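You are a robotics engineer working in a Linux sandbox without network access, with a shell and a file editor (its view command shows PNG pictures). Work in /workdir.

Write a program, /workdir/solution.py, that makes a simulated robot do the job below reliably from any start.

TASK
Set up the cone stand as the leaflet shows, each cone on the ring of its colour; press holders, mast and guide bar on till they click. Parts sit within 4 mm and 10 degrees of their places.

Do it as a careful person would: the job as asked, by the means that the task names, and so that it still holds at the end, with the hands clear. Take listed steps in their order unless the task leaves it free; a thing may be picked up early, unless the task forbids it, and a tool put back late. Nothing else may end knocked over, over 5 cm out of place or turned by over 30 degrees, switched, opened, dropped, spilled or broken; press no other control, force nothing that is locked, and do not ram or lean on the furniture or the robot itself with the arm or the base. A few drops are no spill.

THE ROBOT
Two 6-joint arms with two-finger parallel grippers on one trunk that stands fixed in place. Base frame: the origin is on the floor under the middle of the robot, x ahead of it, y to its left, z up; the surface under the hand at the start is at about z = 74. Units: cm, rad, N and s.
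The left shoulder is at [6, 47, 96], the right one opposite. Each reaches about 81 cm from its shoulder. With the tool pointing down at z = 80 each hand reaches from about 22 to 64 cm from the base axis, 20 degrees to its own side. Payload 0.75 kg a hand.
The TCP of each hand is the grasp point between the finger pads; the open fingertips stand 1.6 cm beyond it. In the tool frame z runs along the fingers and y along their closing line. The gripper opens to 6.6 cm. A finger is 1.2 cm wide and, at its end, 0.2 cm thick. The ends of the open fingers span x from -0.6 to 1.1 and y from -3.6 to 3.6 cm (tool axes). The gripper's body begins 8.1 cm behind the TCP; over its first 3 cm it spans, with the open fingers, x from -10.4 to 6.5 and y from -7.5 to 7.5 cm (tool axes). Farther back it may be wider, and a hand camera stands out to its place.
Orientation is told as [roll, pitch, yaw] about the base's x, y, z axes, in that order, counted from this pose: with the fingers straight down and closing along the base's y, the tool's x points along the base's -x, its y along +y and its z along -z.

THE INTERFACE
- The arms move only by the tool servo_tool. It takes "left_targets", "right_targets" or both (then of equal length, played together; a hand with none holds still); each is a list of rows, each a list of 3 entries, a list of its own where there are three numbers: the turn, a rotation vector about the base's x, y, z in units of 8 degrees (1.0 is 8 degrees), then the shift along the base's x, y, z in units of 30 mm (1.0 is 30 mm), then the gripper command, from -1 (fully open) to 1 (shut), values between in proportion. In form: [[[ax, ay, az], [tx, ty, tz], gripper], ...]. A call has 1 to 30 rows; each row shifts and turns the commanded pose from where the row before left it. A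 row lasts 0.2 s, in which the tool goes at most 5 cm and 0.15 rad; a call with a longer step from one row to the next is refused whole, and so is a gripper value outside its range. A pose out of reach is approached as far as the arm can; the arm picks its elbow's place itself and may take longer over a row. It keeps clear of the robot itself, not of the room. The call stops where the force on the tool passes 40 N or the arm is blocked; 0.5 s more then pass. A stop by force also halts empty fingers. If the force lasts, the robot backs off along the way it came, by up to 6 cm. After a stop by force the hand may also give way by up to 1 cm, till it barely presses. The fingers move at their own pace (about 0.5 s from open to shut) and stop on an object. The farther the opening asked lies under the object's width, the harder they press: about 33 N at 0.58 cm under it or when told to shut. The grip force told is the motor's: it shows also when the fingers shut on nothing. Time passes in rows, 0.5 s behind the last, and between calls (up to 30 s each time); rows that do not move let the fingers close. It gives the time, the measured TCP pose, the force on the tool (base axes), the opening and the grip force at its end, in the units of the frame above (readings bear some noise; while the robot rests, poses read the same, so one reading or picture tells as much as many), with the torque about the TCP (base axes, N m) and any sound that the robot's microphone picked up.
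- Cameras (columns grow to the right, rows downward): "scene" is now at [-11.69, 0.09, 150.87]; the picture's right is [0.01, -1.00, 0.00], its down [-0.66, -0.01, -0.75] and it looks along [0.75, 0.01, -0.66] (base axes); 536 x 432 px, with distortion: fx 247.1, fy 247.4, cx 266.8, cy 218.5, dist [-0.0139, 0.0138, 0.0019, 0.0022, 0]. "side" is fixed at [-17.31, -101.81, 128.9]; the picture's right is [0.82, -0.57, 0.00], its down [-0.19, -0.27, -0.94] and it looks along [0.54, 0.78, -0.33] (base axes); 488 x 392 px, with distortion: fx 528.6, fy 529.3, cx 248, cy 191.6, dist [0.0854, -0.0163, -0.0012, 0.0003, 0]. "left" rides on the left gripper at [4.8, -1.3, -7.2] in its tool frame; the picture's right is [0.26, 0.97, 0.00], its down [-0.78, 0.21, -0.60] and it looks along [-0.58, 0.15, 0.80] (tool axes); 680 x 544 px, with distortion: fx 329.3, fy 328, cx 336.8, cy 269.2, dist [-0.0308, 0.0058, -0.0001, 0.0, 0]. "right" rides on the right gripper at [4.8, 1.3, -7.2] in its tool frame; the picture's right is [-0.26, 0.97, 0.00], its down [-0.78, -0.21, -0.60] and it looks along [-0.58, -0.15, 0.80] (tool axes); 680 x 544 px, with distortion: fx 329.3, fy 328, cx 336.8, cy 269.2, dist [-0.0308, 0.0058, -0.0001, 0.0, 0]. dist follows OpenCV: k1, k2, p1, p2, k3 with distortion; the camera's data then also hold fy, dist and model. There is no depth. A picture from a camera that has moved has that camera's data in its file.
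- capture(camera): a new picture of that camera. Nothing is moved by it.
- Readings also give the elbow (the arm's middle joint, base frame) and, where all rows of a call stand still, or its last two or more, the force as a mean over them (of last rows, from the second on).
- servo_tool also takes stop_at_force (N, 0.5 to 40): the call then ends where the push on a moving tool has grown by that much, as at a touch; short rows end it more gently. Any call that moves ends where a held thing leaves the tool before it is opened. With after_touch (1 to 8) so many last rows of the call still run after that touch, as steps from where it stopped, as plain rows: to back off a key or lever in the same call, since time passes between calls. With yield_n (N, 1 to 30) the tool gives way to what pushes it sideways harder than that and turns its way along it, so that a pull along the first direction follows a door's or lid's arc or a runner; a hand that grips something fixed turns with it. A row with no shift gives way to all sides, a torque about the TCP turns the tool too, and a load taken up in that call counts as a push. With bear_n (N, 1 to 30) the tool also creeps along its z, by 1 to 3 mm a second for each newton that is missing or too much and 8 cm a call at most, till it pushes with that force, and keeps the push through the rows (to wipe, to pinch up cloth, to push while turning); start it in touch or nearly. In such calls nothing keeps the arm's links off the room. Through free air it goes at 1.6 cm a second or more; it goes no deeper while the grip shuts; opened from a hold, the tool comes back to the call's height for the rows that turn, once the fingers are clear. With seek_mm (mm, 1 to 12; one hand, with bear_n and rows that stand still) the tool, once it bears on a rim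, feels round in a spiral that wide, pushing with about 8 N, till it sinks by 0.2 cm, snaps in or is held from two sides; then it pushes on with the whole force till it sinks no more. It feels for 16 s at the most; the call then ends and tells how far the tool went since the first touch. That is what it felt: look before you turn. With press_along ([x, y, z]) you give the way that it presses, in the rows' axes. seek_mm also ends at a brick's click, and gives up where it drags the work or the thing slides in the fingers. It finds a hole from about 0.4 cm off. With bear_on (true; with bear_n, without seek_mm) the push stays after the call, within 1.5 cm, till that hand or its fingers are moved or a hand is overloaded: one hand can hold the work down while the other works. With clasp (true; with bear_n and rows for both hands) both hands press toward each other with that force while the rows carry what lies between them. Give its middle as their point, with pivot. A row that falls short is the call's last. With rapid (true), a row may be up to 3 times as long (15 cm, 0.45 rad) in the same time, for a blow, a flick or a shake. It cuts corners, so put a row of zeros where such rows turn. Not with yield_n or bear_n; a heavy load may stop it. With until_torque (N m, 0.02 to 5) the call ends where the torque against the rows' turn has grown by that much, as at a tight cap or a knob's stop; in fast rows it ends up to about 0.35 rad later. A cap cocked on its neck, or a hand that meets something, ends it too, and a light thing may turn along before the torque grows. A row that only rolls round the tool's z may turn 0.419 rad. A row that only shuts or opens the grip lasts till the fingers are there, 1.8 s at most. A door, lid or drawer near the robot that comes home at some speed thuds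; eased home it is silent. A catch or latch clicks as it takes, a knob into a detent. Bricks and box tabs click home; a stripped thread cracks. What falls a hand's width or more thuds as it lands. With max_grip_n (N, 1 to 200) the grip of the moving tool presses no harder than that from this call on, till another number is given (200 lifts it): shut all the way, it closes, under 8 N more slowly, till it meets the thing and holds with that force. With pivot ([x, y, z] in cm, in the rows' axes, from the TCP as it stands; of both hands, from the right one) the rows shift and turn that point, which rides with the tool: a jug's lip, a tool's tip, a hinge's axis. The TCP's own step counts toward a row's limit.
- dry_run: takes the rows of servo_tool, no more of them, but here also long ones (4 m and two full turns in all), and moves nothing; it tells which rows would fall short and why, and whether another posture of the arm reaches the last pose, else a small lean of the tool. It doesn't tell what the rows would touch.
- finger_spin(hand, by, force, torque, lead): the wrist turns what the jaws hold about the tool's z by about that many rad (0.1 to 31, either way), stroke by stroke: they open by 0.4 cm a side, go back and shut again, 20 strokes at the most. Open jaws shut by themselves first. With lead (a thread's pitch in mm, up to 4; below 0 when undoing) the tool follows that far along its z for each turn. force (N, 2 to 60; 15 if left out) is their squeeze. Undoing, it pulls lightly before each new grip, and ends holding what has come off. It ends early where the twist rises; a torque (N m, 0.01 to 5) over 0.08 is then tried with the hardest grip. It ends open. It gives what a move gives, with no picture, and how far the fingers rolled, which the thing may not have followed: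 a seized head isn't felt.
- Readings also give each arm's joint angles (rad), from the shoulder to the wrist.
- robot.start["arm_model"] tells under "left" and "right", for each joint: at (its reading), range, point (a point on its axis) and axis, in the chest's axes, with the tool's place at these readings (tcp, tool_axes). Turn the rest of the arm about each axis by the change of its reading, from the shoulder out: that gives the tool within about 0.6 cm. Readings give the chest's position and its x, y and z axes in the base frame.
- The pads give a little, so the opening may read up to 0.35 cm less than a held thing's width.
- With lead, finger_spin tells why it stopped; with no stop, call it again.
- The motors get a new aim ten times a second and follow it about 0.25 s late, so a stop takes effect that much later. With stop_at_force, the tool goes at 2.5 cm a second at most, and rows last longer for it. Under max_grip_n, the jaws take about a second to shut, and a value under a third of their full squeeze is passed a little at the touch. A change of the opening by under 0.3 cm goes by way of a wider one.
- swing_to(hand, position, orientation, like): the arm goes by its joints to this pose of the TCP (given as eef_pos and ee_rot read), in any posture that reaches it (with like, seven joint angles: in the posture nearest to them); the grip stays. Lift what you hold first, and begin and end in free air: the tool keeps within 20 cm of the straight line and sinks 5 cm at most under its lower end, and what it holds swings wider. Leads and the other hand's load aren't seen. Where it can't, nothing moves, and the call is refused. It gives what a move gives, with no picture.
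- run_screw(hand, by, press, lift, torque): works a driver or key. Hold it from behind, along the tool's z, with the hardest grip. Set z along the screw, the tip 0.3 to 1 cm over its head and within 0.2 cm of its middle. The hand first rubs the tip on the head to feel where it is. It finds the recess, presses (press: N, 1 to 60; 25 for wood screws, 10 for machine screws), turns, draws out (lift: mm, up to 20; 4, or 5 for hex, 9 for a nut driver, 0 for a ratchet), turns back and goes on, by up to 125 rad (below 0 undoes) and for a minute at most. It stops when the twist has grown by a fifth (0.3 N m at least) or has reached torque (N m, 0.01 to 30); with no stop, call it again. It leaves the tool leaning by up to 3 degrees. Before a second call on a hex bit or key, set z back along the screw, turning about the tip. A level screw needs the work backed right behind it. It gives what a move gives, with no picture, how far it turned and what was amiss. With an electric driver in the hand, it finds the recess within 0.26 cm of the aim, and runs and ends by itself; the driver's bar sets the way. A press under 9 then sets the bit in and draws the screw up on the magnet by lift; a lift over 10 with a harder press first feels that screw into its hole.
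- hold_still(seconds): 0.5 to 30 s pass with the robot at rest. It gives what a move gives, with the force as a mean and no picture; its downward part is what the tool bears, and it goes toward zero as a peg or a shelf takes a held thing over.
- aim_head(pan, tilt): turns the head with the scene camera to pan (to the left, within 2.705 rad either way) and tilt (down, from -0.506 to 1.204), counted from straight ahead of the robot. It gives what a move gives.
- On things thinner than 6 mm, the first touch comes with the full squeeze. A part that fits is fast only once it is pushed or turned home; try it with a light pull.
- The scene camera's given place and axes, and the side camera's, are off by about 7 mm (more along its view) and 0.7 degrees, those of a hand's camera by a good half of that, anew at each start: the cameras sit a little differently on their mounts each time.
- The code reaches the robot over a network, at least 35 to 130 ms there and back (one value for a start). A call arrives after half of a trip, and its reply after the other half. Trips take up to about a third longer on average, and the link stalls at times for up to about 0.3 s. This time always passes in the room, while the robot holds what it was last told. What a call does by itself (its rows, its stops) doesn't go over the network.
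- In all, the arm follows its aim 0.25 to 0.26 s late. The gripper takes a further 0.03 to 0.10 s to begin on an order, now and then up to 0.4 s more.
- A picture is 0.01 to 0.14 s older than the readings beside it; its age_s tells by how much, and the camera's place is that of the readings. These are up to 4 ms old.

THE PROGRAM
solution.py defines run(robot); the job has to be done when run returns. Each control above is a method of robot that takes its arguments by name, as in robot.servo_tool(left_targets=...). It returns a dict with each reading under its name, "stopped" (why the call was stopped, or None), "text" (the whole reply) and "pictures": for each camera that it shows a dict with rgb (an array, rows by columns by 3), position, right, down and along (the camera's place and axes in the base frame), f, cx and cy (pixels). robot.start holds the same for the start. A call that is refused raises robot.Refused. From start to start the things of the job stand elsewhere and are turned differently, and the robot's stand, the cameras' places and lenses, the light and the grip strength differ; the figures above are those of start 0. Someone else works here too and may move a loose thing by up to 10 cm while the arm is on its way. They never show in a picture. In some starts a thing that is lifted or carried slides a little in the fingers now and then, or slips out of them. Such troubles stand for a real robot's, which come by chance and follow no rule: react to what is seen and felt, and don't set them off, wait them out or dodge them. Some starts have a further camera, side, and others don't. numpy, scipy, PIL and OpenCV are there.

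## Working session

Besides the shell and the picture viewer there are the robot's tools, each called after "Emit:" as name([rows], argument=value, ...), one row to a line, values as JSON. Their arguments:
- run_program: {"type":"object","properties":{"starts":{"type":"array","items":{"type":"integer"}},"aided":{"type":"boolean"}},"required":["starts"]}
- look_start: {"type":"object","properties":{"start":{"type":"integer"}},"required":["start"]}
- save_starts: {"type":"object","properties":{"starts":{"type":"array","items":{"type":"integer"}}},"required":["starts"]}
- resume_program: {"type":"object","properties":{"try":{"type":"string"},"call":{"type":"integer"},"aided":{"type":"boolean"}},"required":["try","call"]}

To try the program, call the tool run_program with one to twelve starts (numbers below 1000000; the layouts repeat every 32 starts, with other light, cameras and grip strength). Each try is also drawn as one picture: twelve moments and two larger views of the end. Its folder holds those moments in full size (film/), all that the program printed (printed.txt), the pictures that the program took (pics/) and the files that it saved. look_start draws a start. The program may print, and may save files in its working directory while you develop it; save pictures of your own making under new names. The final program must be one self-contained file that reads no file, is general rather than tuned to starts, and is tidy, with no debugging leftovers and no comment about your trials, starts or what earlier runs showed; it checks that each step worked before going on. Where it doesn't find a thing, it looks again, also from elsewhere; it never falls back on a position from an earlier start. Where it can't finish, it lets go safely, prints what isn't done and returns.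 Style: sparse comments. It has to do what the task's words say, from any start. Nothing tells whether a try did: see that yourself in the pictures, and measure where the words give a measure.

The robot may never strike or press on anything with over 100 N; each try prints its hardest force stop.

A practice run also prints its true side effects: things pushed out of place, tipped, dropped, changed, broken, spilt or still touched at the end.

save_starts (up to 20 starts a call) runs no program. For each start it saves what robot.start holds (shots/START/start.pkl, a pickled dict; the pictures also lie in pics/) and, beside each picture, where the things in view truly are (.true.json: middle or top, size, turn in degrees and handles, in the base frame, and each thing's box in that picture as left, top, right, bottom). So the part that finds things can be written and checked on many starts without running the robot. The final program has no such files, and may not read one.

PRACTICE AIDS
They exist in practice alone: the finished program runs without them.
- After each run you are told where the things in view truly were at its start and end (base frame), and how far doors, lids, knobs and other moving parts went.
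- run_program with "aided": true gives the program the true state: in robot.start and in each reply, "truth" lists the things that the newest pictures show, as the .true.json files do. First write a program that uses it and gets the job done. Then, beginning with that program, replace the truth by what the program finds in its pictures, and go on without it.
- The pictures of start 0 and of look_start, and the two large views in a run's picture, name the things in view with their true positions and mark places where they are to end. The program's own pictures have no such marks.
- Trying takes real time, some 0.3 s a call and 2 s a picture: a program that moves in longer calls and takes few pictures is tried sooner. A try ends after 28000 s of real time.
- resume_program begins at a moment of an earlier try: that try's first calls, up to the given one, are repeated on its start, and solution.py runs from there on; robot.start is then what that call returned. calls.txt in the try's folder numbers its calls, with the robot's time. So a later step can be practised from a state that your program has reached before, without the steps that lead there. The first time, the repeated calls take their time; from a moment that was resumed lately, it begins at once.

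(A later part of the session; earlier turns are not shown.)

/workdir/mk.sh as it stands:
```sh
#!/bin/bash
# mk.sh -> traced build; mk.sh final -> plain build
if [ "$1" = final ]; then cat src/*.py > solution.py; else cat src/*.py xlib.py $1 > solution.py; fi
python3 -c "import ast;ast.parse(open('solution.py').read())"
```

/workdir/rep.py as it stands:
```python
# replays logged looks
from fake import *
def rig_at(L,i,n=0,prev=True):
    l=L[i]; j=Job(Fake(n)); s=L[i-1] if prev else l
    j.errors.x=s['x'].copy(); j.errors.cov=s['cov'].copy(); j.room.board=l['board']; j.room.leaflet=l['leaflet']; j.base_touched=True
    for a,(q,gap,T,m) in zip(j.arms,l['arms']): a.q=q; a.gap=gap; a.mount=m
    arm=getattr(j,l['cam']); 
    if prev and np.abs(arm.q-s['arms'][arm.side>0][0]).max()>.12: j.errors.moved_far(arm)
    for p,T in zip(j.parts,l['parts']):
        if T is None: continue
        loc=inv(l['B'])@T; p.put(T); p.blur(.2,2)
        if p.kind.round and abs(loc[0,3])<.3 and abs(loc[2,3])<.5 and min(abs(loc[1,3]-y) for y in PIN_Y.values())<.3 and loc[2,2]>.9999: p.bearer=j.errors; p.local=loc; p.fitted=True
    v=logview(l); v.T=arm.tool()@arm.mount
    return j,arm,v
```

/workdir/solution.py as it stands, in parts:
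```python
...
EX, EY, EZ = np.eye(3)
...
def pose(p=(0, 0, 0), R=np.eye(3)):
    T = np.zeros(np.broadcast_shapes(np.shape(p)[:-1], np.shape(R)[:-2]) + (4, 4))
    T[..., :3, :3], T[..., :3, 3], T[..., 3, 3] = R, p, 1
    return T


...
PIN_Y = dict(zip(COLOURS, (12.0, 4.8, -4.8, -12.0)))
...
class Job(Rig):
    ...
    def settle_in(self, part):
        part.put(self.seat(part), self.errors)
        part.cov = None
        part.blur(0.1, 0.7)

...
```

```bash
cd /workdir && cat src/i_job.py
```

```text
# ---------------------------------------------------------------- the job

PATIENCE = 7
HOVER = 0.9


class Job(Rig):
    def __init__(self, robot):
        super().__init__(robot)
        for cone, y in zip(self.cones, PIN_Y.values()):
            cone.seat = pose([0, y, 0.28])
        self.mast.seat, self.bar.seat = pose([0, 0, 0.2]), pose([0, 0, 0.2 + MAST_LENGTH - TIP_LENGTH])
        self.stages = [self.holders, self.cones, [self.mast], [self.bar]]
        self.current, self.offered, self.offers = None, None, 0

    def seat(self, part):
        return self.errors.frame() @ part.seat

    def offset(self, part):
        return part.T[:3, 3] - self.seat(part)[:3, 3]

    def askew(self, part):
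        return part.kind.differ(part.T[:3, :3], self.seat(part)[:3, :3])

    def raised(self, part, height, aside=(0, 0)):
        """The tool's pose that has the part so far above its seat."""
        return shifted(self.seat(part), np.r_[aside, height]) @ inv(part.local)

    def clicked(self):
        """Whether the part last offered has snapped home and not popped off again."""
        sounds = re.findall("snap|click|pop", " ".join(self.left.heard))
        return bool(sounds) and sounds[-1] != "pop"

    def wishes(self, arm, part):
        return rate_seats(self.room, arm, part, self.seat(part)).max(1)

    def choose_holder(self):
        """Pairs the loose holders with the free pins, and gives the one that is easiest to fit."""
        holders = [h for h in self.holders if not h.fitted]
        seats = [pose(y * EY) for y in PIN_Y.values() if not any(h.fitted and h.seat[1, 3] == y for h in self.holders)]
        scores = np.full((len(holders), len(seats)), -10.0)
        for arm in self.arms:
            here = np.array([rate_picks(self.room, arm, h).max(1) for h in holders])
            there = np.array([rate_seats(self.room, arm, holders[0], self.errors.frame() @ s).max(1) for s in seats])
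            scores = np.maximum(scores, (here[:, None] + there).max(2))
        scores -= [[np.linalg.norm(h.middle - apply(self.errors.frame(), s[:3, 3])) / 100 for s in seats] for h in holders]
        i, j = max(zip(*linear_sum_assignment(scores, maximize=True)), key=lambda pair: scores[pair])
        holders[i].seat = seats[j]
        return holders[i]

    def choose_cone(self):
        """The cone that the others, once fitted, would hamper most."""
        cones = [c for c in self.cones if not c.fitted]

        def hampered(cone):
            others = [(c.kind.solids, self.seat(c)) for c in cones if c is not cone]
            here, scores = np.array([rate_picks(self.room, arm, cone).max(1) for arm in self.arms]), []
            for more in ([], others):
                there = np.array([rate_seats(self.room, arm, cone, self.seat(cone), more).max(1) for arm in self.arms])
                scores.append(max((here + there).max(), here.max() + there.max() - 2.5, -1))
            return 1.05 * scores[0] - scores[1] - 0.02 * abs(cone.seat[1, 3])

        return max(cones, key=hampered)

    def choose_grip(self, part):
        """The arm and grip that get a part to its seat: at once, by way of the other hand, or with a stop between."""
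        kind, options = part.kind, []
        there = {arm: self.wishes(arm, part) for arm in self.arms}
        here = {arm: rate_picks(self.room, arm, part) for arm in self.arms}
        for arm in self.arms:
            here[arm] += 0.2 * min(part.mishaps, 4) * self.room.random.normal(size=here[arm].shape)
            for scores in (here[arm] + there[arm][:, None], here[arm] - 10):
                options += [(scores[g, k], arm, g, k) for g, k in best_first(scores, 1)]
        for arm in self.arms if kind is not HOLDER_KIND else ():
            for g, in best_first(np.where(kind.firm, here[arm].max(1), -np.inf), 48):
                k = here[arm][g].argmax()
                if here[arm][g, k] + there[arm.other].max() - 2 > max(option[0] for option in options) + 0.2:
                    plan = plan_handover(self.room, arm, part, kind.turns[k] @ kind.grips[g], there[arm.other])
                    if plan:
                        options.append((here[arm][g, k] + there[arm.other][plan[2]] - 2, arm, g, k))
        if not options:
            return None
        score, arm, g, k = max(options, key=lambda option: option[0])
        return score, arm, kind.turns[k] @ kind.grips[g]

    def take(self, arm, part, grip):
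        """Grips a part, lying or held out, after a look from close by. False if it has to be planned anew."""
        kind, planned = part.kind, part.T @ grip
        giver = part.bearer if part.bearer in self.arms else None
        arm.opening = kind.wide
        self.travel(arm, arm.solve(backed(planned, BACK)))
        view = self.look(arm, part)
        if view.found.get(part) is False and giver:
            raise Trouble(f"{part.name} wasn't seen in the other hand")
        if view.found.get(part) is False and part.mishaps < 3:
            part.mishaps += 1
            self.lose(part)
        if self.room.unsure:
            self.identify(view, arm)
        if not part.known:
            return False
        goal = part.T @ grip
        miss = np.linalg.norm(between(planned, goal).reshape(2, 3), axis=1)
        way = arm.solve(np.array([backed(goal, d) for d in (0, 2, 4.5)]))
        if self.room.clearance(arm, way, arm.gap, self.room.obstacles([part])).min() < -0.4 \
                or (miss > ([2.5, 20 * DEG] if giver else [1.2, 10 * DEG])).any():
            return False
        self.slide(arm, backed(goal, 4.5), backed(goal, 1.2))
        self.slide(arm, goal, pace=0.6, free=kind.is_firm(grip))
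        if arm.settle(goal, 0.3, 2) > 1.0:
            raise Trouble(f"the hand didn't get to {part.name}")
        arm.grip(0)
        if arm.gap < 0.25:
            arm.grip(kind.wide)
            if not giver:
                self.lose(part)
            raise Trouble(f"the hand missed {part.name}")
        part.put(part.T, arm)
        part.local[1, 3] -= apply(part.local, apply(grip, PINCH))[1]
        part.blur(0.25, 3)
        arm.load, self.offers = part, 0
        if giver:
            giver.load = None
            giver.grip(kind.wide)
            self.slide(giver, backed(giver.tool(), 5))
        else:
            on_seat = part.seat is not None and np.linalg.norm(self.offset(part)) < kind.entry + 1
            self.slide(arm, shifted(arm.tool(), (kind.entry + 2 if on_seat else 4.5) * EZ))
        self.check(arm, True)
        return True

    def pick(self, part):
        """Takes a part, or else a neighbour that is in the way of the fingers."""
        choice = self.choose_grip(part)
        if choice:
            _, arm, grip = choice
            self.park(arm.other)
            return self.take(arm, part, grip)
        near = [p for p in self.parts if p.loose and p is not part and distances([(p.kind.solids, p.T)], part.middle, 20) < 9]
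        if any(np.isfinite(rate_picks(self.room, arm, part, near)).any() for arm in self.arms):
            for other in sorted(near, key=lambda p: np.linalg.norm(p.middle - part.middle)):
                for arm in self.arms:
                    for g, k in best_first(rate_picks(self.room, arm, other), 1):
                        self.park(arm.other)
                        return self.take(arm, other, other.kind.turns[k] @ other.kind.grips[g])
        try:
            self.shove(part)
        finally:
            self.lose(part)
        raise Trouble(f"no grip on {part.name}")

    def shove(self, part):
        """Pushes a part toward a place where the fingers can get round it."""
        plan = plan_shove(self.room, self.arms, part)
        if plan is None:
            return
        arm, start, shift = plan
        planned = part.middle
        self.park(arm.other)
        arm.opening = 0
        self.travel(arm, arm.solve(shifted(start, 5 * EZ)))
        if self.look(arm, part).found.get(part):
            start = shifted(start, (part.middle - planned) * [1, 1, 0])
            self.slide(arm, shifted(start, 1.5 * EZ))
            self.slide(arm, start, shifted(start, shift), pace=0.5, free=False)
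            self.slide(arm, shifted(arm.tool(), 5 * EZ - unit(shift)), free=False)

    def release(self, arm, part, T, bearer=None):
        arm.send([arm.q] * 2)
        arm.grip(max(part.kind.narrow, min(arm.gap + 1.5, OPEN)))
        arm.load = None
        part.put(T, bearer)
        self.slide(arm, backed(arm.tool(), 4.5), pace=0.8)

    def set_down(self, arm, part):
        """Puts a part down in a free place, if possible one from which it can go straight to its seat."""
        there = {a: self.wishes(a, part) for a in self.arms} if part is self.current else {arm: np.zeros(1)}
        held, taker = part.local, max(there, key=lambda a: there[a].max() + (a is arm))
        for lean in (0, 0.25, 0.5, 0.9):
            rests = plan_rests(self.room, arm, part, taker, lean)
            if rests:
                break
        else:
            raise Trouble(f"no place to put {part.name} down")

        def worth(T):
            part.put(T)
            return max((rate_picks(self.room, a, part) + there[a][:, None]).max() for a in there)

        T = max(rests, key=worth)
        part.mishaps += 1
        part.bearer, part.local = arm, held
        self.park(arm.other)
        self.travel(arm, arm.solve(shifted(T @ inv(held), 4 * EZ)))
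        self.look(arm)
        for goal in shifted(T @ inv(part.local), np.array([2.8, 1.7, 0.7, -0.25])[:, None] * EZ):
            self.slide(arm, goal, pace=0.5, free=False)
            if arm.tool()[2, 3] > goal[2, 3] + 0.8:
                break
        part.blur(0.3, 3)
        self.release(arm, part, T)

    def hand_over(self, giver, part):
        """Passes a part to the other hand so that it can be fitted from there. False if there is no such way."""
        kind, taker = part.kind, giver.other
        if kind is HOLDER_KIND or not kind.is_firm(inv(part.local)):
            return False
        self.park(taker)
        plan = plan_handover(self.room, giver, part, inv(part.local), self.wishes(taker, part))
        if plan is None and np.isfinite(self.wishes(giver, part)).any():
            plan = plan_handover(self.room, giver, part, inv(part.local), np.where(kind.firm, kind.likings, -np.inf))
        if plan is None:
            return False
        _, q, g, k = plan
        self.travel(giver, q)
        self.look(giver)
        if not self.take(taker, part, kind.turns[k] @ kind.grips[g]):
            raise Trouble(f"{part.name} wasn't where the other hand expected it")
        return True

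    def watch(self, arm, part, aslant):
        """Brings the free hand's camera before the place where the part meets its seat."""
        B, mouth = self.errors.frame(), self.seat(part)[:3, 3] + part.kind.entry * EZ
        points = mouth + np.concatenate([ring(0.7, z, n=4) for z in (-0.5, 1, 2.5)])
        if part is self.bar:
            along = (1, 1.2 * arm.side, -0.75) if aslant else (1, 0, -0.4)
        else:
            along = (1, 0.5 * arm.side, -1.3) if aslant else (1, 0, -0.4)
            rings = sorted(PIN_Y.values(), key=lambda y: abs(y - part.seat[1, 3]))[:2]
            points = np.r_[points, apply(B, np.concatenate([ring(3.4, 0, y, 6) for y in rings]))]
        lowered = arm.other.solve(self.raised(part, 0))
        self.travel(arm, self.viewpoint(arm, points, 17, along, 3, lowered))

    def aligned(self, arm, part):
        """Looks at the held part and its seat. False unless both were seen."""
        view = self.look(arm)
        if part is not self.bar:
            return bool(view.base and view.found.get(part))
        seen = self.measure(self.mast, view, arm, [(0.12, 0.1), (0.5, 0.1)], 0.68)
        part.seat[:2, 3] = apply(self.mast.local, MAST_LENGTH * EZ)[:2]
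        return bool(seen and view.found.get(part))

    def lower(self, arm, part, aside):
        """Lowers the part into the mouth of its seat by the shoulder alone, so that no other joint's play spoils the aim."""
        for left in range(6, -1, -1):
            miss, J = self.offset(part) - np.r_[aside, part.kind.entry], arm.jacobian(part.T[:3, 3])[:3, :3]
            rise = J[:, 1] / J[2, 1]
            if not left or np.linalg.norm(miss - miss[2] * rise) < (0.14 if part.kind.round else 0.09):
                break
            step = np.linalg.solve(J, HOVER * rise - miss)
            self.check(arm, arm.follow([arm.q + np.r_[step * (np.abs(step) > JITTER[:3] / 2), 0, 0, 0]]))
        goal = arm.q - (miss[2] + 0.8) / J[2, 1] * np.eye(6)[1]
        self.check(arm, arm.follow(stretch(arm.q, goal, 0.3 * DEG)[1:], free=False))
        for force in (4, 8):
            if not self.clicked() and self.offset(part)[2] > part.kind.entry - 0.55:
                self.check(arm, arm.push(arm.q, force, part.T[:3, 3]))

    def enter(self, arm, part):
        """Brings the part over its seat and into the mouth of it. Gives the arm whose camera watches."""
        kind, eye = part.kind, arm
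        if part is self.bar:
            self.settle_in(self.mast)
        self.travel(arm, arm.solve(self.raised(part, kind.entry + 2)))
        for attempt, aside in enumerate(((0, 0), (0, 0), (0, 0), (0.25, 0), (-0.25, 0), (0, 0.2), (0, -0.2))):
            seen = self.aligned(arm, part) and kind.round and part.mishaps + attempt < 2
            for aslant in (True, False):
                if not (seen and kind.round):
                    eye = arm.other
                    self.watch(eye, part, aslant)
                    seen = self.aligned(eye, part) or seen
            if self.base_lost:
                raise Trouble("the base isn't where it was")
            if not seen and part.mishaps < 2:
                raise Trouble(f"{part.name} wasn't seen over its seat")
            if self.askew(part) > 20 * DEG:
                raise Trouble(f"{part.name} has turned in the hand")
            self.base_touched = True
            self.slide(arm, self.raised(part, kind.entry + HOVER + 0.1, aside), pace=0.6)
            if not kind.round:
                self.aligned(eye, part)
            self.lower(arm, part, aside)
            self.errors.doubt_base(0.15, 0.4)
            if self.clicked():
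                return eye
            self.aligned(eye, part)
            miss = self.offset(part)
            if miss[2] < kind.entry - 0.4 and np.hypot(*miss[:2]) < 0.7 and self.askew(part) < 12 * DEG:
                return eye
            self.slide(arm, shifted(arm.tool(), (kind.entry + 1.6 - miss[2]) * EZ), pace=0.6, free=False)
        raise Trouble(f"{part.name} didn't find its seat")

    def straightened(self, arm, part, height):
        """The tool's pose that has an entered part so far above its seat, as nearly straight as the arm can reach."""
        aside = self.offset(part)[:2] * (not part.kind.round)
        way = between(part.T, shifted(self.seat(part), np.r_[aside, height]))
        tools = [nudge(part.T, np.r_[way[:3], share * way[3:]]) @ inv(part.local) for share in (1, 0.7, 0.4, 0)]
        return next((T for T in tools if arm.ease(arm.solve(T)) > -0.2), tools[-1])

    def resists(self, arm, part):
        """Whether a part that is all the way home stays there under a light pull."""
        height = self.offset(part)[2]
        if abs(height) > 0.17:
            return False
        self.check(arm, arm.push(arm.q, -5, part.T[:3, 3]))
        return self.offset(part)[2] < height + 0.15

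    def press(self, arm, part, eye):
        """Pushes straight down, harder each time, till the part is home. True if it is fast there."""
        kind = part.kind
        self.slide(arm, self.straightened(arm, part, min(0.3 * kind.clicks, self.offset(part)[2])), pace=0.45, free=False)
        for force in (4, 8, 13, 19, 26) if kind.clicks else (3, 7):
            if self.clicked() or (not kind.clicks and self.offset(part)[2] < 0.15):
                break
            if force > 10:
                arm.send([arm.q] * 2)
                if self.aligned(eye, part) and force > 15 and self.resists(arm, part):
                    return True
            if self.offset(part)[2] < -0.7 or self.askew(part) > 12 * DEG:
                break
            self.check(arm, arm.push(arm.solve(self.straightened(arm, part, 0)), force, part.T[:3, 3]) or not arm.stopped)
        return self.clicked()

    def insert(self, arm, part):
        kind = part.kind
        self.park(arm.other)
        self.offered = part
        arm.heard.clear()
        try:
            eye = self.enter(arm, part)
            fast = self.clicked() or self.press(arm, part, eye)
        except Trouble:
            fast = kind.clicks and self.clicked()
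            if not fast:
                raise
        self.errors.doubt_base(*((0.5, 1.2) if kind.clicks else (0.2, 0.5)))
        if kind.clicks and not fast:
            part.blur(0.5, 4)
            raise Trouble(f"{part.name} didn't click")
        part.fitted = kind.clicks
        arm.heard.clear()
        self.release(arm, part, self.seat(part), self.errors)
        self.settle_in(part)
        if not (kind.clicks or self.inspect(part, arm)):
            raise Trouble(f"{part.name} doesn't sit right")

    def settle_in(self, part):
        part.put(self.seat(part), self.errors)
        part.cov = None
        part.blur(0.1, 0.7)

    def inspect(self, part, arm=None):
        """Looks at a seat. A part found there counts as loose unless it sits right and, if it should, has clicked."""
        part.fitted, self.offered = False, None
        seat, fast = self.seat(part), self.clicked() or not part.kind.clicks
        self.left.heard.clear()
        for attempt in range(0 if arm else 1, 3):
            self.settle_in(part)
            if attempt:
                arm = self.right if (seat[1, 3] < 0) == (attempt == 1) else self.left
                self.park(arm.other)
                points = apply(seat, part.kind.shell[::2, :3])
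                view = self.view(arm, points, 14 + part.kind.length / 2, (1, 0.3 * arm.side, -0.5), part)
            else:
                view = self.look(arm, part)
            miss = self.offset(part)
            if view.found[part] and fast and np.hypot(*miss[:2]) < 0.55 and miss[2] < 0.4 and angle(part.T[:3, 2], EZ) < 7 * DEG:
                self.settle_in(part)
                part.fitted = True
                return True
            if view.found[part] and attempt:
                part.put(part.T)
                return False
        self.lose(part)
        return False

    def deliver(self, arm, part):
        """Does the next thing with a held part."""
        self.look(arm)
        self.offers += 1
        if part is not self.current or self.offers > 3:
            return self.set_down(arm, part)
        turn = best_turn(self.room, arm, part, self.seat(part)) if part.kind.is_steady(inv(part.local)) else None
        if turn is not None:
            part.seat = part.seat @ turn
            self.insert(arm, part)
        elif not self.hand_over(arm, part):
            self.set_down(arm, part)

    def withdraw(self, arm):
        """Gets a hand out of a tight place after a step has failed."""
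        if arm.load and arm.gap < 0.25:
            self.lose(arm.load)
        part, T = arm.load, arm.tool()
        grip, shell = (inv(part.local), part.kind.shell) if part else (None, None)
        if self.room.clearance(arm, arm.q[None], arm.gap, self.room.bodies([part]), grip, shell)[0] > 1:
            return
        if not part and arm.gap < 3:
            arm.grip(3)
        for way in [backed(T, 6)] * (part is None) + [shifted(T, height * EZ) for height in (6, 4, 3, 2.3, 1.7)]:
            if arm.ease(arm.solve(way)) > -0.25:
                arm.follow(arm.line(way, 0.8), free=False)
                return

    def review(self):
        """Checks that the cones are still on; their place is all that holds them."""
        scene = self.overview()
        for cone in self.cones:
            if filled(scene, cone.pieces, cone.T, self.around(cone)) < 0.6:
                self.inspect(cone)
        for arm in self.arms:
            self.park(arm)
        return all(cone.fitted for cone in self.cones)

    def step(self):
        """Does the next thing that is due. True when all is done."""
        stage = next((stage for stage in self.stages if not all(p.fitted for p in stage)), None)
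        holding = [arm for arm in self.arms if arm.load]
        if self.room.board is None or self.base_lost:
            self.find_base()
        elif holding:
            self.deliver(holding[0], holding[0].load)
        elif self.offered and not self.offered.known:
            self.inspect(self.offered)
        elif stage is None:
            return self.review()
        elif self.room.unsure or not all(part.known for part in stage):
            missing = self.search(stage)
            if missing:
                self.offered = self.current
                raise Trouble(f"{missing[0].name} wasn't found")
        else:
            self.current = self.choose_holder() if stage is self.holders else self.choose_cone() if stage is self.cones else stage[0]
            self.pick(self.current)
        return False

    def work(self):
        for arm in self.arms:
            self.calibrate(arm)
        failures = 0
        for _ in range(110):
            count = sum(part.fitted for part in self.parts)
            try:
                if self.step():
                    return
                failures *= sum(part.fitted for part in self.parts) <= count
            except Exception as trouble:
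                print("Trouble:", trouble)
                failures += 1
                if self.current:
                    self.current.mishaps += 1
                for arm in self.arms:
                    self.withdraw(arm)
                if failures > PATIENCE:
                    return

    def finish(self):
        """Puts down what is still held and takes the hands away."""
        self.current = None
        for arm in self.arms:
            for _ in range(3):
                try:
                    if arm.load:
                        self.set_down(arm, arm.load)
                    self.park(arm)
                    break
                except Exception as trouble:
                    print("Trouble:", trouble)
                    self.withdraw(arm)


def run(robot):
    job = Job(robot)
    try:
        job.work()
    except Exception as trouble:
        print("Trouble:", trouble)
    job.finish()
    undone = [part.name for part in job.parts if not part.fitted]
    print("Not fitted: " + ", ".join(undone) if undone else "The cone stand is set up.")
```

```bash
cd /workdir && cat skip.py drop.py; ls runs/035_start157; wc -l runs/035_start157/calls.txt; cat runs/035_start157/printed.txt | cut -c1-200
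```

```text
# dev: mast and bar only, with phantom cones as obstacles
_i2=Job.__init__; _ob=Room.obstacles
def init2(j,robot): _i2(j,robot); j.stages=j.stages[2:]; j.review=lambda:True
def obstacles(s,without=()): return _ob(s,without)+([(CONE_KIND.solids,s.errors.frame()@pose([0,y,.28])) for y in PIN_Y.values()] if s.board is not None else [])
Job.__init__=init2; Room.obstacles=obstacles

# dev: lets go of some parts on the way, to practise finding and fetching them again
PATIENCE=7; _follow=Arm.follow; DROPS={}; RNG=[]
def follow(a,path,free=True):
    p=a.load
    if not RNG: RNG.append(np.random.default_rng(int(abs(a.robot.start['left_eef_pos'][0])*1e4)+int(abs(a.robot.start['right_eef_pos'][1])*1e2)))
    g=RNG[0]
    if p is not None and p not in DROPS: DROPS[p]=g.choice([0,1,2],p=[.4,.3,.3] if not p.kind.round else [.7,.1,.2])
    if p is None or not DROPS[p] or not free or a.other.load is p: return _follow(a,path,free)
    DROPS[p]-=1
    if DROPS[p]: return _follow(a,path,free)
    k=int(g.integers(max(len(path)//4,1),len(path)+1)); _follow(a,path[:k],free); say('    DROP',p.name,p.middle); a.grip(p.kind.wide); a.grip(0)
    return _follow(a,path[k:] if k<len(path) else path[-1:],free)
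Arm.follow=follow
calls.txt
film
film.png
pics
printed.txt
solution.py
446 runs/035_start157/calls.txt
Trouble: the blue cone slipped out of the hand
Trouble: the blue cone wasn't found
Trouble: the blue cone wasn't found
Trouble: the blue cone wasn't found
Trouble: the blue cone wasn't found
Trouble: the blue cone wasn't found
Trouble: the blue cone wasn't found
Trouble: the blue cone wasn't found
Not fitted: the yellow cone, the green cone, the red cone, the blue cone, the mast, the guide bar
```

```bash
cd /workdir && cat res.py; sed -n 150,200p runs/035_start157/calls.txt | cut -c1-170; sed -n 80,140p xlib.py | cut -c1-260
```

```text
# res.py RUN CALL: traced build that resumes from the step at that call
import pickle,sys,glob,os
S=pickle.load(open(glob.glob(f'runs/{sys.argv[1]}*/states.pkl')[0],'rb'))
if len(sys.argv)<3: print([s['call'] for s in S]); sys.exit()
s=[s for s in S if s['call']==int(sys.argv[2])][0]
os.system('./mk.sh'); open('solution.py','a').write(f'\nRESUME={pickle.dumps(s)!r}\n')
150 379.8 s capture
151 383.3 s servo_tool
152 383.4 s capture
153 388.7 s servo_tool
154 388.8 s capture
155 394.1 s servo_tool
156 394.2 s capture
157 398.3 s servo_tool
158 398.4 s capture
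159 402.7 s servo_tool
160 406.8 s servo_tool
161 406.9 s capture
162 413.6 s servo_tool
163 413.7 s capture
164 417.6 s servo_tool
165 417.7 s capture
166 421.5 s servo_tool
167 421.6 s capture
168 425.2 s servo_tool
169 425.3 s capture
170 430.7 s servo_tool
171 435.4 s servo_tool
172 435.4 s capture
173 440.8 s servo_tool
174 446.3 s servo_tool
175 446.4 s capture
176 452.4 s servo_tool
177 453.5 s aim_head
178 453.6 s capture
179 457.4 s servo_tool
180 457.5 s capture
181 461.6 s servo_tool
182 461.8 s capture
183 467.1 s servo_tool
184 470.2 s servo_tool
185 470.3 s capture
186 477.5 s servo_tool
187 477.6 s capture
188 484.4 s servo_tool
189 488.5 s servo_tool
190 488.6 s capture
191 493.1 s servo_tool
192 493.2 s capture
193 499.8 s servo_tool
194 499.8 s capture
195 505.0 s servo_tool
196 505.1 s capture
197 508.6 s servo_tool
198 508.7 s capture
199 513.3 s servo_tool
200 513.4 s capture
        return r
    setattr(cls,name,g)
def held(s,r,arm,*a):
    near=arm.load and arm.load.seat is not None and np.linalg.norm(s.offset(arm.load))<7
    return f"F {s.robot.F[arm.name]} gap {arm.gap}"+(f' off {s.offset(arm.load)} '+(trp(s,arm.load) if s.robot.last else '') if near else '')
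for n in ('shove','take','hand_over','insert','set_down','search','find_base','inspect','review','finish'): trace(Job,n)
for n in ('slide','lower','press'): trace(Job,n,held)
trace(Job,'step',lambda s,r:'')
trace(Job,'choose_grip',lambda s,r,p:r and f'{r[0]:.2f} {r[1].name} pinch {apply(r[2],PINCH)} z {r[2][:3,2]} toolz {(p.T@r[2])[:3,2]}')
STATES=[]; _step=Job.step; AK=('aim','play','sag','drive_cov','opening','gain','mount'); PK=('local','cov','seat','fitted','mishaps'); JK=('head_error','head_gain','base_touched','base_lost')
def step(j):
    ix=lambda p:None if p is None else j.parts.index(p); B=[None,j.left,j.right,j.errors]
    STATES.append(copy.deepcopy(dict(call=j.robot.n,x=j.errors.x,cov=j.errors.cov,arms=[({k:getattr(a,k) for k in AK},ix(a.load)) for a in j.arms],parts=[({k:getattr(p,k) for k in PK},B.index(p.bearer)) for p in j.parts],
        room=(j.room.board,j.room.leaflet,j.room.unsure),job={k:getattr(j,k) for k in JK},current=ix(j.current),offered=ix(j.offered))))
    return _step(j)
Job.step=step
def restore(j,s):
    px=lambda i:None if i is None else j.parts[i]; B=[None,j.left,j.right,j.errors]
    j.errors.x,j.errors.cov=s['x'],s['cov']; j.room.board,j.room.leaflet,j.room.unsure=s['room']; vars(j).update(s['job']); j.current=px(s['current']); j.offered=px(s['offered'])
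    for a,(d,l) in zip(j.arms,s['arms']): vars(a).update(d); a.load=px(l)
    for p,(d,b) in zip(j.parts,s['parts']): vars(p).update(d); p.bearer=B[b]
RESUME=None; MOVES=[]; _ld=Arm.learn_drive; _push=Arm.push
def learn_drive(a,miss,way):
    MOVES.append(dict(side=a.side,call=a.robot.n,q=a.q.copy(),miss=miss,way=way,sag=a.sag,play=a.play,aim=a.aim.copy(),load=a.load and a.load.name,cmd=a.robot.cmd[a.name].copy(),resets=a.robot.resets[a.name],J=a.jacobian(a.tool()[:3,3]))); _ld(a,miss,way)
def push(a,q,force,point):
    z=a.tool()[:3,3]; r=_push(a,q,force,point); say(f'    push {force}: F {a.robot.F[a.name]} moved {a.tool()[:3,3]-z}'); return r
Arm.learn_drive=learn_drive; Arm.push=push
_init=Job.__init__
def init(j,robot):
    _init(j,robot)
    if RESUME:
        restore(j,pickle.loads(RESUME)); j.calibrate=lambda arm:None; robot.n=pickle.loads(RESUME)['call']
Job.__init__=init
_run=run
def run(robot):
    spy=Spy(robot)
    try: _run(spy)
    finally:
        for l in LOG: l['pic']['rgb']=cv2.imencode('.png',np.asarray(l['pic']['rgb']))[1]
        pickle.dump(LOG,open('log.pkl','wb')); pickle.dump(STATES,open('states.pkl','wb')); pickle.dump(MOVES,open('moves.pkl','wb')); print(f'sim {spy.clock:.0f} real {time.time()-T0:.0f} cpu {time.process_time():.0f} looks {len(LOG)} fmax {spy.fmax:.0f}'); o
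```

```bash
cd /workdir && cat src/d_arm.py
```

```text
# ---------------------------------------------------------------- arms

UPPER, BEND, FORE, HAND = 30.585, 0.19596, 30.0, 19.97
LOWEST = np.array([-2.9, -1.7, 0.45, -2.97, 0.17, -2.97])
HIGHEST = np.array([2.9, 1.17, 2.95, 2.97, 2.1, 2.97])
STIFFNESS = np.array([70, 250, 290, 40, 110, 20.0])
PLAY = np.array([0.14, 0.85, 0.41, 0.18, 0.12, 0.12]) * DEG
SAG = np.array([0, -0.69, 0.45, 0, 0, 0]) * DEG
SAG_BY_LEVER = np.array([0, 0.034, 0, 0.055, 0.032, 0]) * DEG
JITTER = np.array([0.1, 0.16, 0.2, 0.25, 0.2, 0.25]) * DEG
UNSURE_COMMAND = np.r_[[0.5] * 3, [0.7 * DEG] * 3]
OPEN = 6.6
HAND_BODY = [Piece(block(*box), "any") for box in (
    (both(2.2), both(7.5), (-7.3, -10.2)), ((-10.4, 6.5), both(2.4), (-7.5, -13)), (both(3), both(3), (-10, -23)))]


class Trouble(Exception):
    pass


def forward(side, q):
    """Tool poses and elbows, seen from the shoulder, for joint angles q (..., 6)."""
    waist = about(2, side * q[..., 0])
    fore = waist @ about(1, q[..., 1] + q[..., 2])
    elbow = UPPER * (waist @ about(1, q[..., 1] + BEND))[..., 2]
    R = fore @ about(2, side * q[..., 3]) @ about(1, q[..., 4]) @ about(2, side * q[..., 5])
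    return pose(elbow + FORE * fore[..., 2] + HAND * R[..., 2], R), elbow


def inverse(side, T):
    """Joint angles with the wrist bent forward; beyond reach the elbow comes out straight."""
    wrist = T[..., :3, 3] - HAND * T[..., :3, 2]
    heading, span = np.arctan2(wrist[..., 1], wrist[..., 0]), np.linalg.norm(wrist, axis=-1)
    bend = np.arccos(np.clip((span ** 2 - UPPER ** 2 - FORE ** 2) / (2 * UPPER * FORE), -1, 1))
    lean = np.arccos(wrist[..., 2] / span) - np.arctan2(FORE * np.sin(bend), UPPER + FORE * np.cos(bend))
    W = np.swapaxes(about(2, heading) @ about(1, lean + bend), -1, -2) @ T[..., :3, :3]
    return np.stack([side * heading, lean - BEND, bend + BEND, side * np.arctan2(W[..., 1, 2], W[..., 0, 2]),
                     np.arccos(np.clip(W[..., 2, 2], -1, 1)), side * np.arctan2(W[..., 2, 1], -W[..., 2, 0])], -1)


class Errors:
    """One Kalman filter for where the base stands and for what each arm's readings get wrong."""

    # Per arm: joint offsets, the shoulder's shift and lean, the tool's shift, and a rest that holds only nearby.
    ARM = np.r_[np.array([1, 1.5, 1.5, 2, 2.5, 3]) * DEG, 1.3, 1.3, 0.7, [0.15 * DEG] * 2, [0.06] * 3,
                [0.07] * 3, [0.15 * DEG] * 3]
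    DRIFT = np.r_[[0.03 * DEG] * 6, [0.02] * 3, [0] * 11]

    def __init__(self):
        self.x = np.zeros(43)
        self.cov = np.diag(np.r_[0, 0, 0, self.ARM, self.ARM] ** 2)

    def frame(self):
        return pose([self.x[0], self.x[1], BASE_Z], about(2, self.x[2]))

    def place_base(self, T, shift, twist):
        self.x[:3] = T[0, 3], T[1, 3], np.arctan2(T[1, 0], T[0, 0])
        self.doubt_base(shift, twist)

    def doubt_base(self, shift, twist):
        self.cov[:3, :3] += np.diag([shift, shift, twist * DEG]) ** 2

    def moved_far(self, arm):
        rest = arm.slots[14:]
        self.x[rest], self.cov[rest], self.cov[:, rest] = 0, 0, 0
        self.cov[rest, rest] = self.ARM[14:] ** 2
        self.cov[arm.slots, arm.slots] += self.DRIFT ** 2

    def slopes(self, arm, seen):
        """How far the base, at that pose in the tool frame, is from its place, and how that depends on the state."""
        miss, H = between(self.frame(), arm.tool() @ seen), np.zeros((6, len(self.x)))
        for i in np.r_[:3, arm.slots]:
            self.x[i] += 1e-4
            H[:, i] = (between(self.frame(), arm.tool() @ seen) - miss) * 1e4
            self.x[i] -= 1e-4
        return miss, H

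    def base_cov(self, arm):
        _, H = self.slopes(arm, inv(arm.tool()) @ self.frame())
        return H @ self.cov @ H.T

    def learn(self, arm, base, doubt):
        seen, before = inv(arm.tool()) @ base, self.x.copy()
        for _ in range(3):
            miss, H = self.slopes(arm, seen)
            miss = miss + H @ (before - self.x)
            weight = np.linalg.inv(H @ self.cov @ H.T + doubt)
            gain = self.cov @ H.T @ weight
            self.x = before - gain @ miss
        if miss @ weight @ miss > 50:
            self.x = before
            return False
        self.cov = self.cov - gain @ H @ self.cov
        return True


def hand_balls(side, gap):
    """Balls that fill the hand; the last column is the room that each wants beyond its radius."""
    finger = np.array([[x, y + gap / 2, z, r, room] for z, xs, y, r, room in (
        (1.35, (0.05, 0.55), 0.13, 0.27, 0), (0.7, (-0.15, 0.6), 0.33, 0.38, 0), (-0.1, (-0.35, 0.65), 0.55, 0.5, 0.05),
        (-1.2, (-0.6, 0.7), 0.85, 0.65, 0.1), (-2.5, (-0.9, 0.8), 1.2, 0.85, 0.2), (-4, (-1.3, 1.1), 1.55, 1.05, 0.3),
        (-6, (-1.8, 0, 1.9), 1.75, 1.3, 0.4)) for x in xs])
    body = [[x, y, -8.9, 1.8, 0.8] for x in both(1.4) for y in (-6.2, -3.2, 3.2, 6.2)]
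    body += [[0, 0, z, 3.4, 0.9] for z in (-10, -13, -17, -21)]
    cameras = [[5.4, 1.3 * side, -8.1, 1.7, 0.6], [3.3, 0, -9.5, 1.7, 0.6], [-8.2, 0, -11.2, 3, 0.6], [-5, 0, -11, 3.3, 0.8]]
    return np.r_[finger, finger * [1, -1, 1, 1, 1], cameras, body]


class Arm:
    """One arm. Joint angles are as read; poses are true ones, by errors learnt from views of the base."""

    def __init__(self, robot, name, errors):
        self.robot, self.name, self.side = robot, name, 1 if name == "right" else -1
        self.shoulder = np.array(robot.start["chest position"], float) + [5.99, -47.0 * self.side, 0]
        self.errors, self.slots = errors, np.arange(20) + (23 if self.side > 0 else 3)
        self.sag, self.play = SAG, PLAY
        self.drive_cov = np.diag(np.r_[UNSURE_COMMAND, JITTER, 0.25 * PLAY]) ** 2
        self.opening = OPEN
        self.heard = []
        self.read(robot.start)
        self.aim = self.q.copy()
        self.gain = 1.0
        self.mount = self.other = self.load = self.stopped = None

    def read(self, reply):
        R = Rotation.from_euler("xyz", reply[self.name + "_ee_rot"]).as_matrix() @ np.diag([-1.0, 1, -1])
        self.told = pose(reply[self.name + "_eef_pos"], R)
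        coarse = np.delete(reply[self.name + "_joint angles"], 2)
        fine = inverse(self.side, shifted(self.told, -self.shoulder))
        self.q = coarse + np.clip((fine - coarse) / 2, -0.06 * DEG, 0.06 * DEG)
        self.gap = reply[self.name + "_finger_gap"]

    @property
    def span(self):
        return max(self.gap, self.opening)

    def corrections(self):
        e = self.errors.x[self.slots]
        return e[:6], pose(self.shoulder + e[6:9], turn(np.r_[e[9:11], 0])), pose(e[11:14] + e[14:17], turn(e[17:]))

    def tool(self, q=None):
        offsets, foot, tip = self.corrections()
        return foot @ forward(self.side, (self.q if q is None else q) + offsets)[0] @ tip

    frame = tool

    def solve(self, T):
        offsets, foot, tip = self.corrections()
        return inverse(self.side, inv(foot) @ T @ inv(tip)) - offsets

    def ease(self, q):
        """How far (1 at most) joint angles are from a limit, a straight elbow and a straight wrist."""
        true = q + self.corrections()[0]
        room = np.minimum(np.minimum(q, true) - LOWEST, HIGHEST - q)
        return np.minimum(room.min(-1) / 0.35, 1)

    def balls(self, q, gap, grip=None, shell=None):
        """Centres (poses, balls, 3) and radii of the balls that fill the arm and what it carries."""
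        offsets, foot, _ = self.corrections()
        T, hand = self.tool(q), hand_balls(self.side, gap)
        points, radii = hand[:, :3], hand[:, 3] + hand[:, 4]
        if shell is not None:
            points, radii = np.r_[points, apply(inv(grip), shell[:, :3])], np.r_[radii, shell[:, 3]]
        elbow = apply(foot, forward(self.side, q + offsets)[1])
        wrist = T[:, :3, 3] - HAND * T[:, :3, 2]
        links = [elbow + k * (wrist - elbow) for k in np.linspace(0, 0.85, 6)] + [(elbow + foot[:3, 3]) / 2]
        return np.concatenate([apply(T, points), np.stack(links, 1)], 1), np.r_[radii, 6.5, 6.5, 5, 4.5, 4.5, 4.5, 5]

    def cover(self):
        """Pieces, in the tool frame, that may hide things from the other hand's camera."""
        return finger_model(self.gap)[1] + HAND_BODY

    def commanded(self, q):
        """The poses to command so that the joints, sagging under the hand's weight, come to rest at q."""
        height = lambda q: forward(self.side, q)[0][..., 2, :] @ [0, 0, -10, 1]
        levers = (height(q)[:, None] - height(q[:, None] + 1e-4 * np.eye(6))) * 1e4
        return forward(self.side, q - self.sag - SAG_BY_LEVER * levers)[0]

    def rows_for(self, aims, opening):
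        rows, last = [], self.aim
        for aim in aims:
            for parts in range(1, 40):
                T = self.commanded(np.linspace(last, aim, parts + 1))
                steps = np.array([between(a, b) for a, b in zip(T, T[1:])])
                if (np.linalg.norm(steps.reshape(-1, 2, 3), axis=2) < [4.6, 0.14]).all():
                    break
            for step, q in zip(steps, np.linspace(last, aim, parts + 1)[1:]):
                rows.append(([list(step[3:] / (8 * DEG)), list(step[:3] / 3), 1 - opening / (OPEN / 2)], q))
            last = aim
        return rows

    def send(self, aims):
        """Plays joint aims. False if the arm was stopped or fell short."""
        rows = self.rows_for(aims, self.opening)
        for first in range(0, len(rows), 30):
            part = rows[first:first + 30]
            reply = self.robot.servo_tool(**{self.name + "_targets": [row for row, _ in part]})
            self.hear(reply)
            self.aim = part[-1][1]
            self.stopped = reply["stopped"]
            if self.stopped or any("out of reach" in key for key in reply):
                self.hear(self.robot.hold_still(seconds=1.5))
                self.aim = self.q.copy()
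                self.drive_cov[:6, :6] += np.diag(UNSURE_COMMAND) ** 2
                return False
        return True

    def hear(self, reply):
        self.read(reply)
        self.other.read(reply)
        self.heard += [str(reply["heard"])] if reply.get("heard") else []

    def follow(self, path, free=True):
        """Moves through joint waypoints, aiming past them by each joint's play, and eases off at the end."""
        aims, last, start, way = [], self.q, self.q, np.zeros(6)
        for q in path:
            way = np.where(np.abs(q - last) > JITTER / 3, np.sign(q - last), way)
            if not aims:
                aims.append(last + way * self.play)
            aims.append(q + way * self.play)
            last = q
        resting = (way == 0) * np.clip(self.aim - start, -2 * JITTER, 2 * JITTER)
        if not self.send(np.array(aims + [aims[-1], aims[-1], last]) + resting):
            return False
        travel = np.abs(self.q - start).max()
        self.drive_cov += np.diag(np.r_[np.zeros(6), JITTER * (0.1 + 0.4 * travel), PLAY * (0.01 + 0.05 * travel)]) ** 2
        if free and way.any():
            self.learn_drive(self.q - last, way)
        return True

    def learn_drive(self, miss, way):
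        """A Kalman step for where the commanded pose truly stands, and for each joint's sag and play."""
        command = np.linalg.solve(self.jacobian(self.tool()[:3, 3]), block_diag(np.eye(3), self.told[:3, :3]))
        H = np.c_[command, np.eye(6), -np.diag(way)][way != 0]
        miss, weight = miss[way != 0], np.linalg.inv(H @ self.drive_cov @ H.T + np.diag(JITTER[way != 0]) ** 2)
        if miss @ weight @ miss > 60:
            self.drive_cov[:6, :6] += np.diag(UNSURE_COMMAND) ** 2
            return
        gain = self.drive_cov @ H.T @ weight
        offset, sag, play = (gain @ miss).reshape(3, 6)
        self.aim, self.sag = self.aim + command @ offset + sag, self.sag + sag
        self.play = np.clip(self.play + play, 0, 2 * DEG)
        self.drive_cov = self.drive_cov - gain @ H @ self.drive_cov

    def jacobian(self, point):
        """How a point that rides with the hand shifts and turns with each joint."""
        T = pose(point)
        moved = self.tool(self.q + 1e-5 * np.eye(6)) @ inv(self.tool()) @ T
        return np.stack([between(T, M) for M in moved], 1) * 1e5

    def push(self, q, force, point):
        """Aims so far past the joints q that the hand, if held up there, bears straight down on the point."""
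        strain = self.jacobian(point)[2] * -force / 100 / STIFFNESS
        aim = q + strain + np.clip(2 * strain, -self.play, self.play)
        return self.send(list(np.linspace(self.aim, aim, 4)[1:]) + [aim] * 3)

    def line(self, goal, pace, start=None):
        """Joint waypoints along the straight way to a pose, pace cm apart."""
        start = self.tool() if start is None else start
        way = between(start, goal)
        count = int(max(np.linalg.norm(way[:3]) / pace, np.linalg.norm(way[3:]) / (0.04 * pace))) + 1
        return self.solve(np.array([nudge(start, way * k / count) for k in range(1, count + 1)]))

    def settle(self, goal, within, tries=3):
        """Corrects the hand's place till the readings show it there; gives what is left (cm)."""
        for left in range(tries, -1, -1):
            miss = between(self.tool(), goal)
            miss = np.linalg.norm(miss[:3]) + 6 * np.linalg.norm(miss[3:])
            if miss < within or not left or not self.follow([self.solve(goal)]):
                return miss

    def grip(self, opening):
        self.opening = opening
        self.send([self.aim] * 3)

    def capture(self):
        view = View(self.robot.capture(camera=self.name)["pictures"][self.name], self.gain)
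        view.T = self.mount
        view.paint(view.blocked, finger_model(self.gap)[1], np.eye(4))
        view.blocked = cv2.dilate(view.blocked, np.ones((7, 7), np.uint8))
        view.T = self.tool() @ self.mount
        return view
```

```bash
cd /workdir && cat > after_holders.py <<'E'

# dev: the holders are already on
_i3=Job.__init__
def init3(j,robot):
    _i3(j,robot)
    for h,y in zip(j.holders,PIN_Y.values()): h.seat=pose(y*EY); j.settle_in(h); h.fitted=True
Job.__init__=init3
E
./mk.sh after_holders.py && md5sum solution.py && (timeout 500 python3 rp8.py 029,030 3 2>&1 | tail -8 | cut -c1-200)
```

```text
606328b9e2567202a18b7a165d6b6c6c  solution.py
030_start6 
030_start9 
174 looks 195s
('holder', 'lying', 'ok') 20
('holder', 'up', 'ok') 79
('holder', 'up', 'wrong') 1
('overlock', 'lying', 'ok') 17
('overlock', 'up', 'ok') 86
```

Emit:
resume_program(try="035_start157", call=177, aided=true)

```text
start 157: the program ran to its end; ended at 1151 s after 271 calls; force stops 0; side effects: none; picture: runs/036_start157/film.png
truly, at the start (base frame, cm): overlock cone middle [70.7, -21.8, 76.3], turned -105.0 degrees; overlock cone middle [51.3, 34.8, 80.6], turned -81.0 degrees; overlock cone middle [47.8, -34.9, 76.4], turned 43.0 degrees; overlock cone middle [59.9, 45.3, 76.4], turned 90.0 degrees; cone holder middle [32.6, 32.0, 77.4], turned 111.0 degrees; cone holder middle [54.7, 27.2, 77.4], turned -176.0 degrees; cone holder middle [45.4, -16.7, 77.4], turned 79.0 degrees; cone holder middle [33.4, -22.0, 77.4], turned 20.0 degrees; stand mast middle [42.5, 5.6, 76.6], turned -117.0 degrees; guide bar middle [28.9, 8.2, 74.8], turned -85.0 degrees; cone stand board middle [47.5, 5.5, 75.3], turned -90.0 degrees; stand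 base middle [53.0, 5.5, 78.3], turned -90.0 degrees
truly, at the end (base frame, cm): overlock cone middle [53.1, 17.5, 83.1], turned -86.0 degrees; overlock cone middle [53.0, 10.3, 83.1], turned -20.0 degrees; overlock cone middle [52.8, 0.6, 83.1], turned 79.0 degrees; overlock cone middle [53.0, -6.6, 83.1], turned 131.0 degrees; cone holder middle [53.0, 10.2, 79.6], turned -147.0 degrees; cone holder middle [53.0, 17.4, 79.6], turned 94.0 degrees; cone holder middle [52.9, -6.6, 79.6], turned 24.0 degrees; cone holder middle [52.9, 0.6, 79.6], turned -71.0 degrees; stand mast middle [52.9, 5.4, 90.3], turned -90.0 degrees; guide bar middle [52.9, 5.4, 102.8], turned -90.0 degrees
The cone stand is set up.
sim 1151 real 1247 cpu 80 looks 73 fmax 9
```

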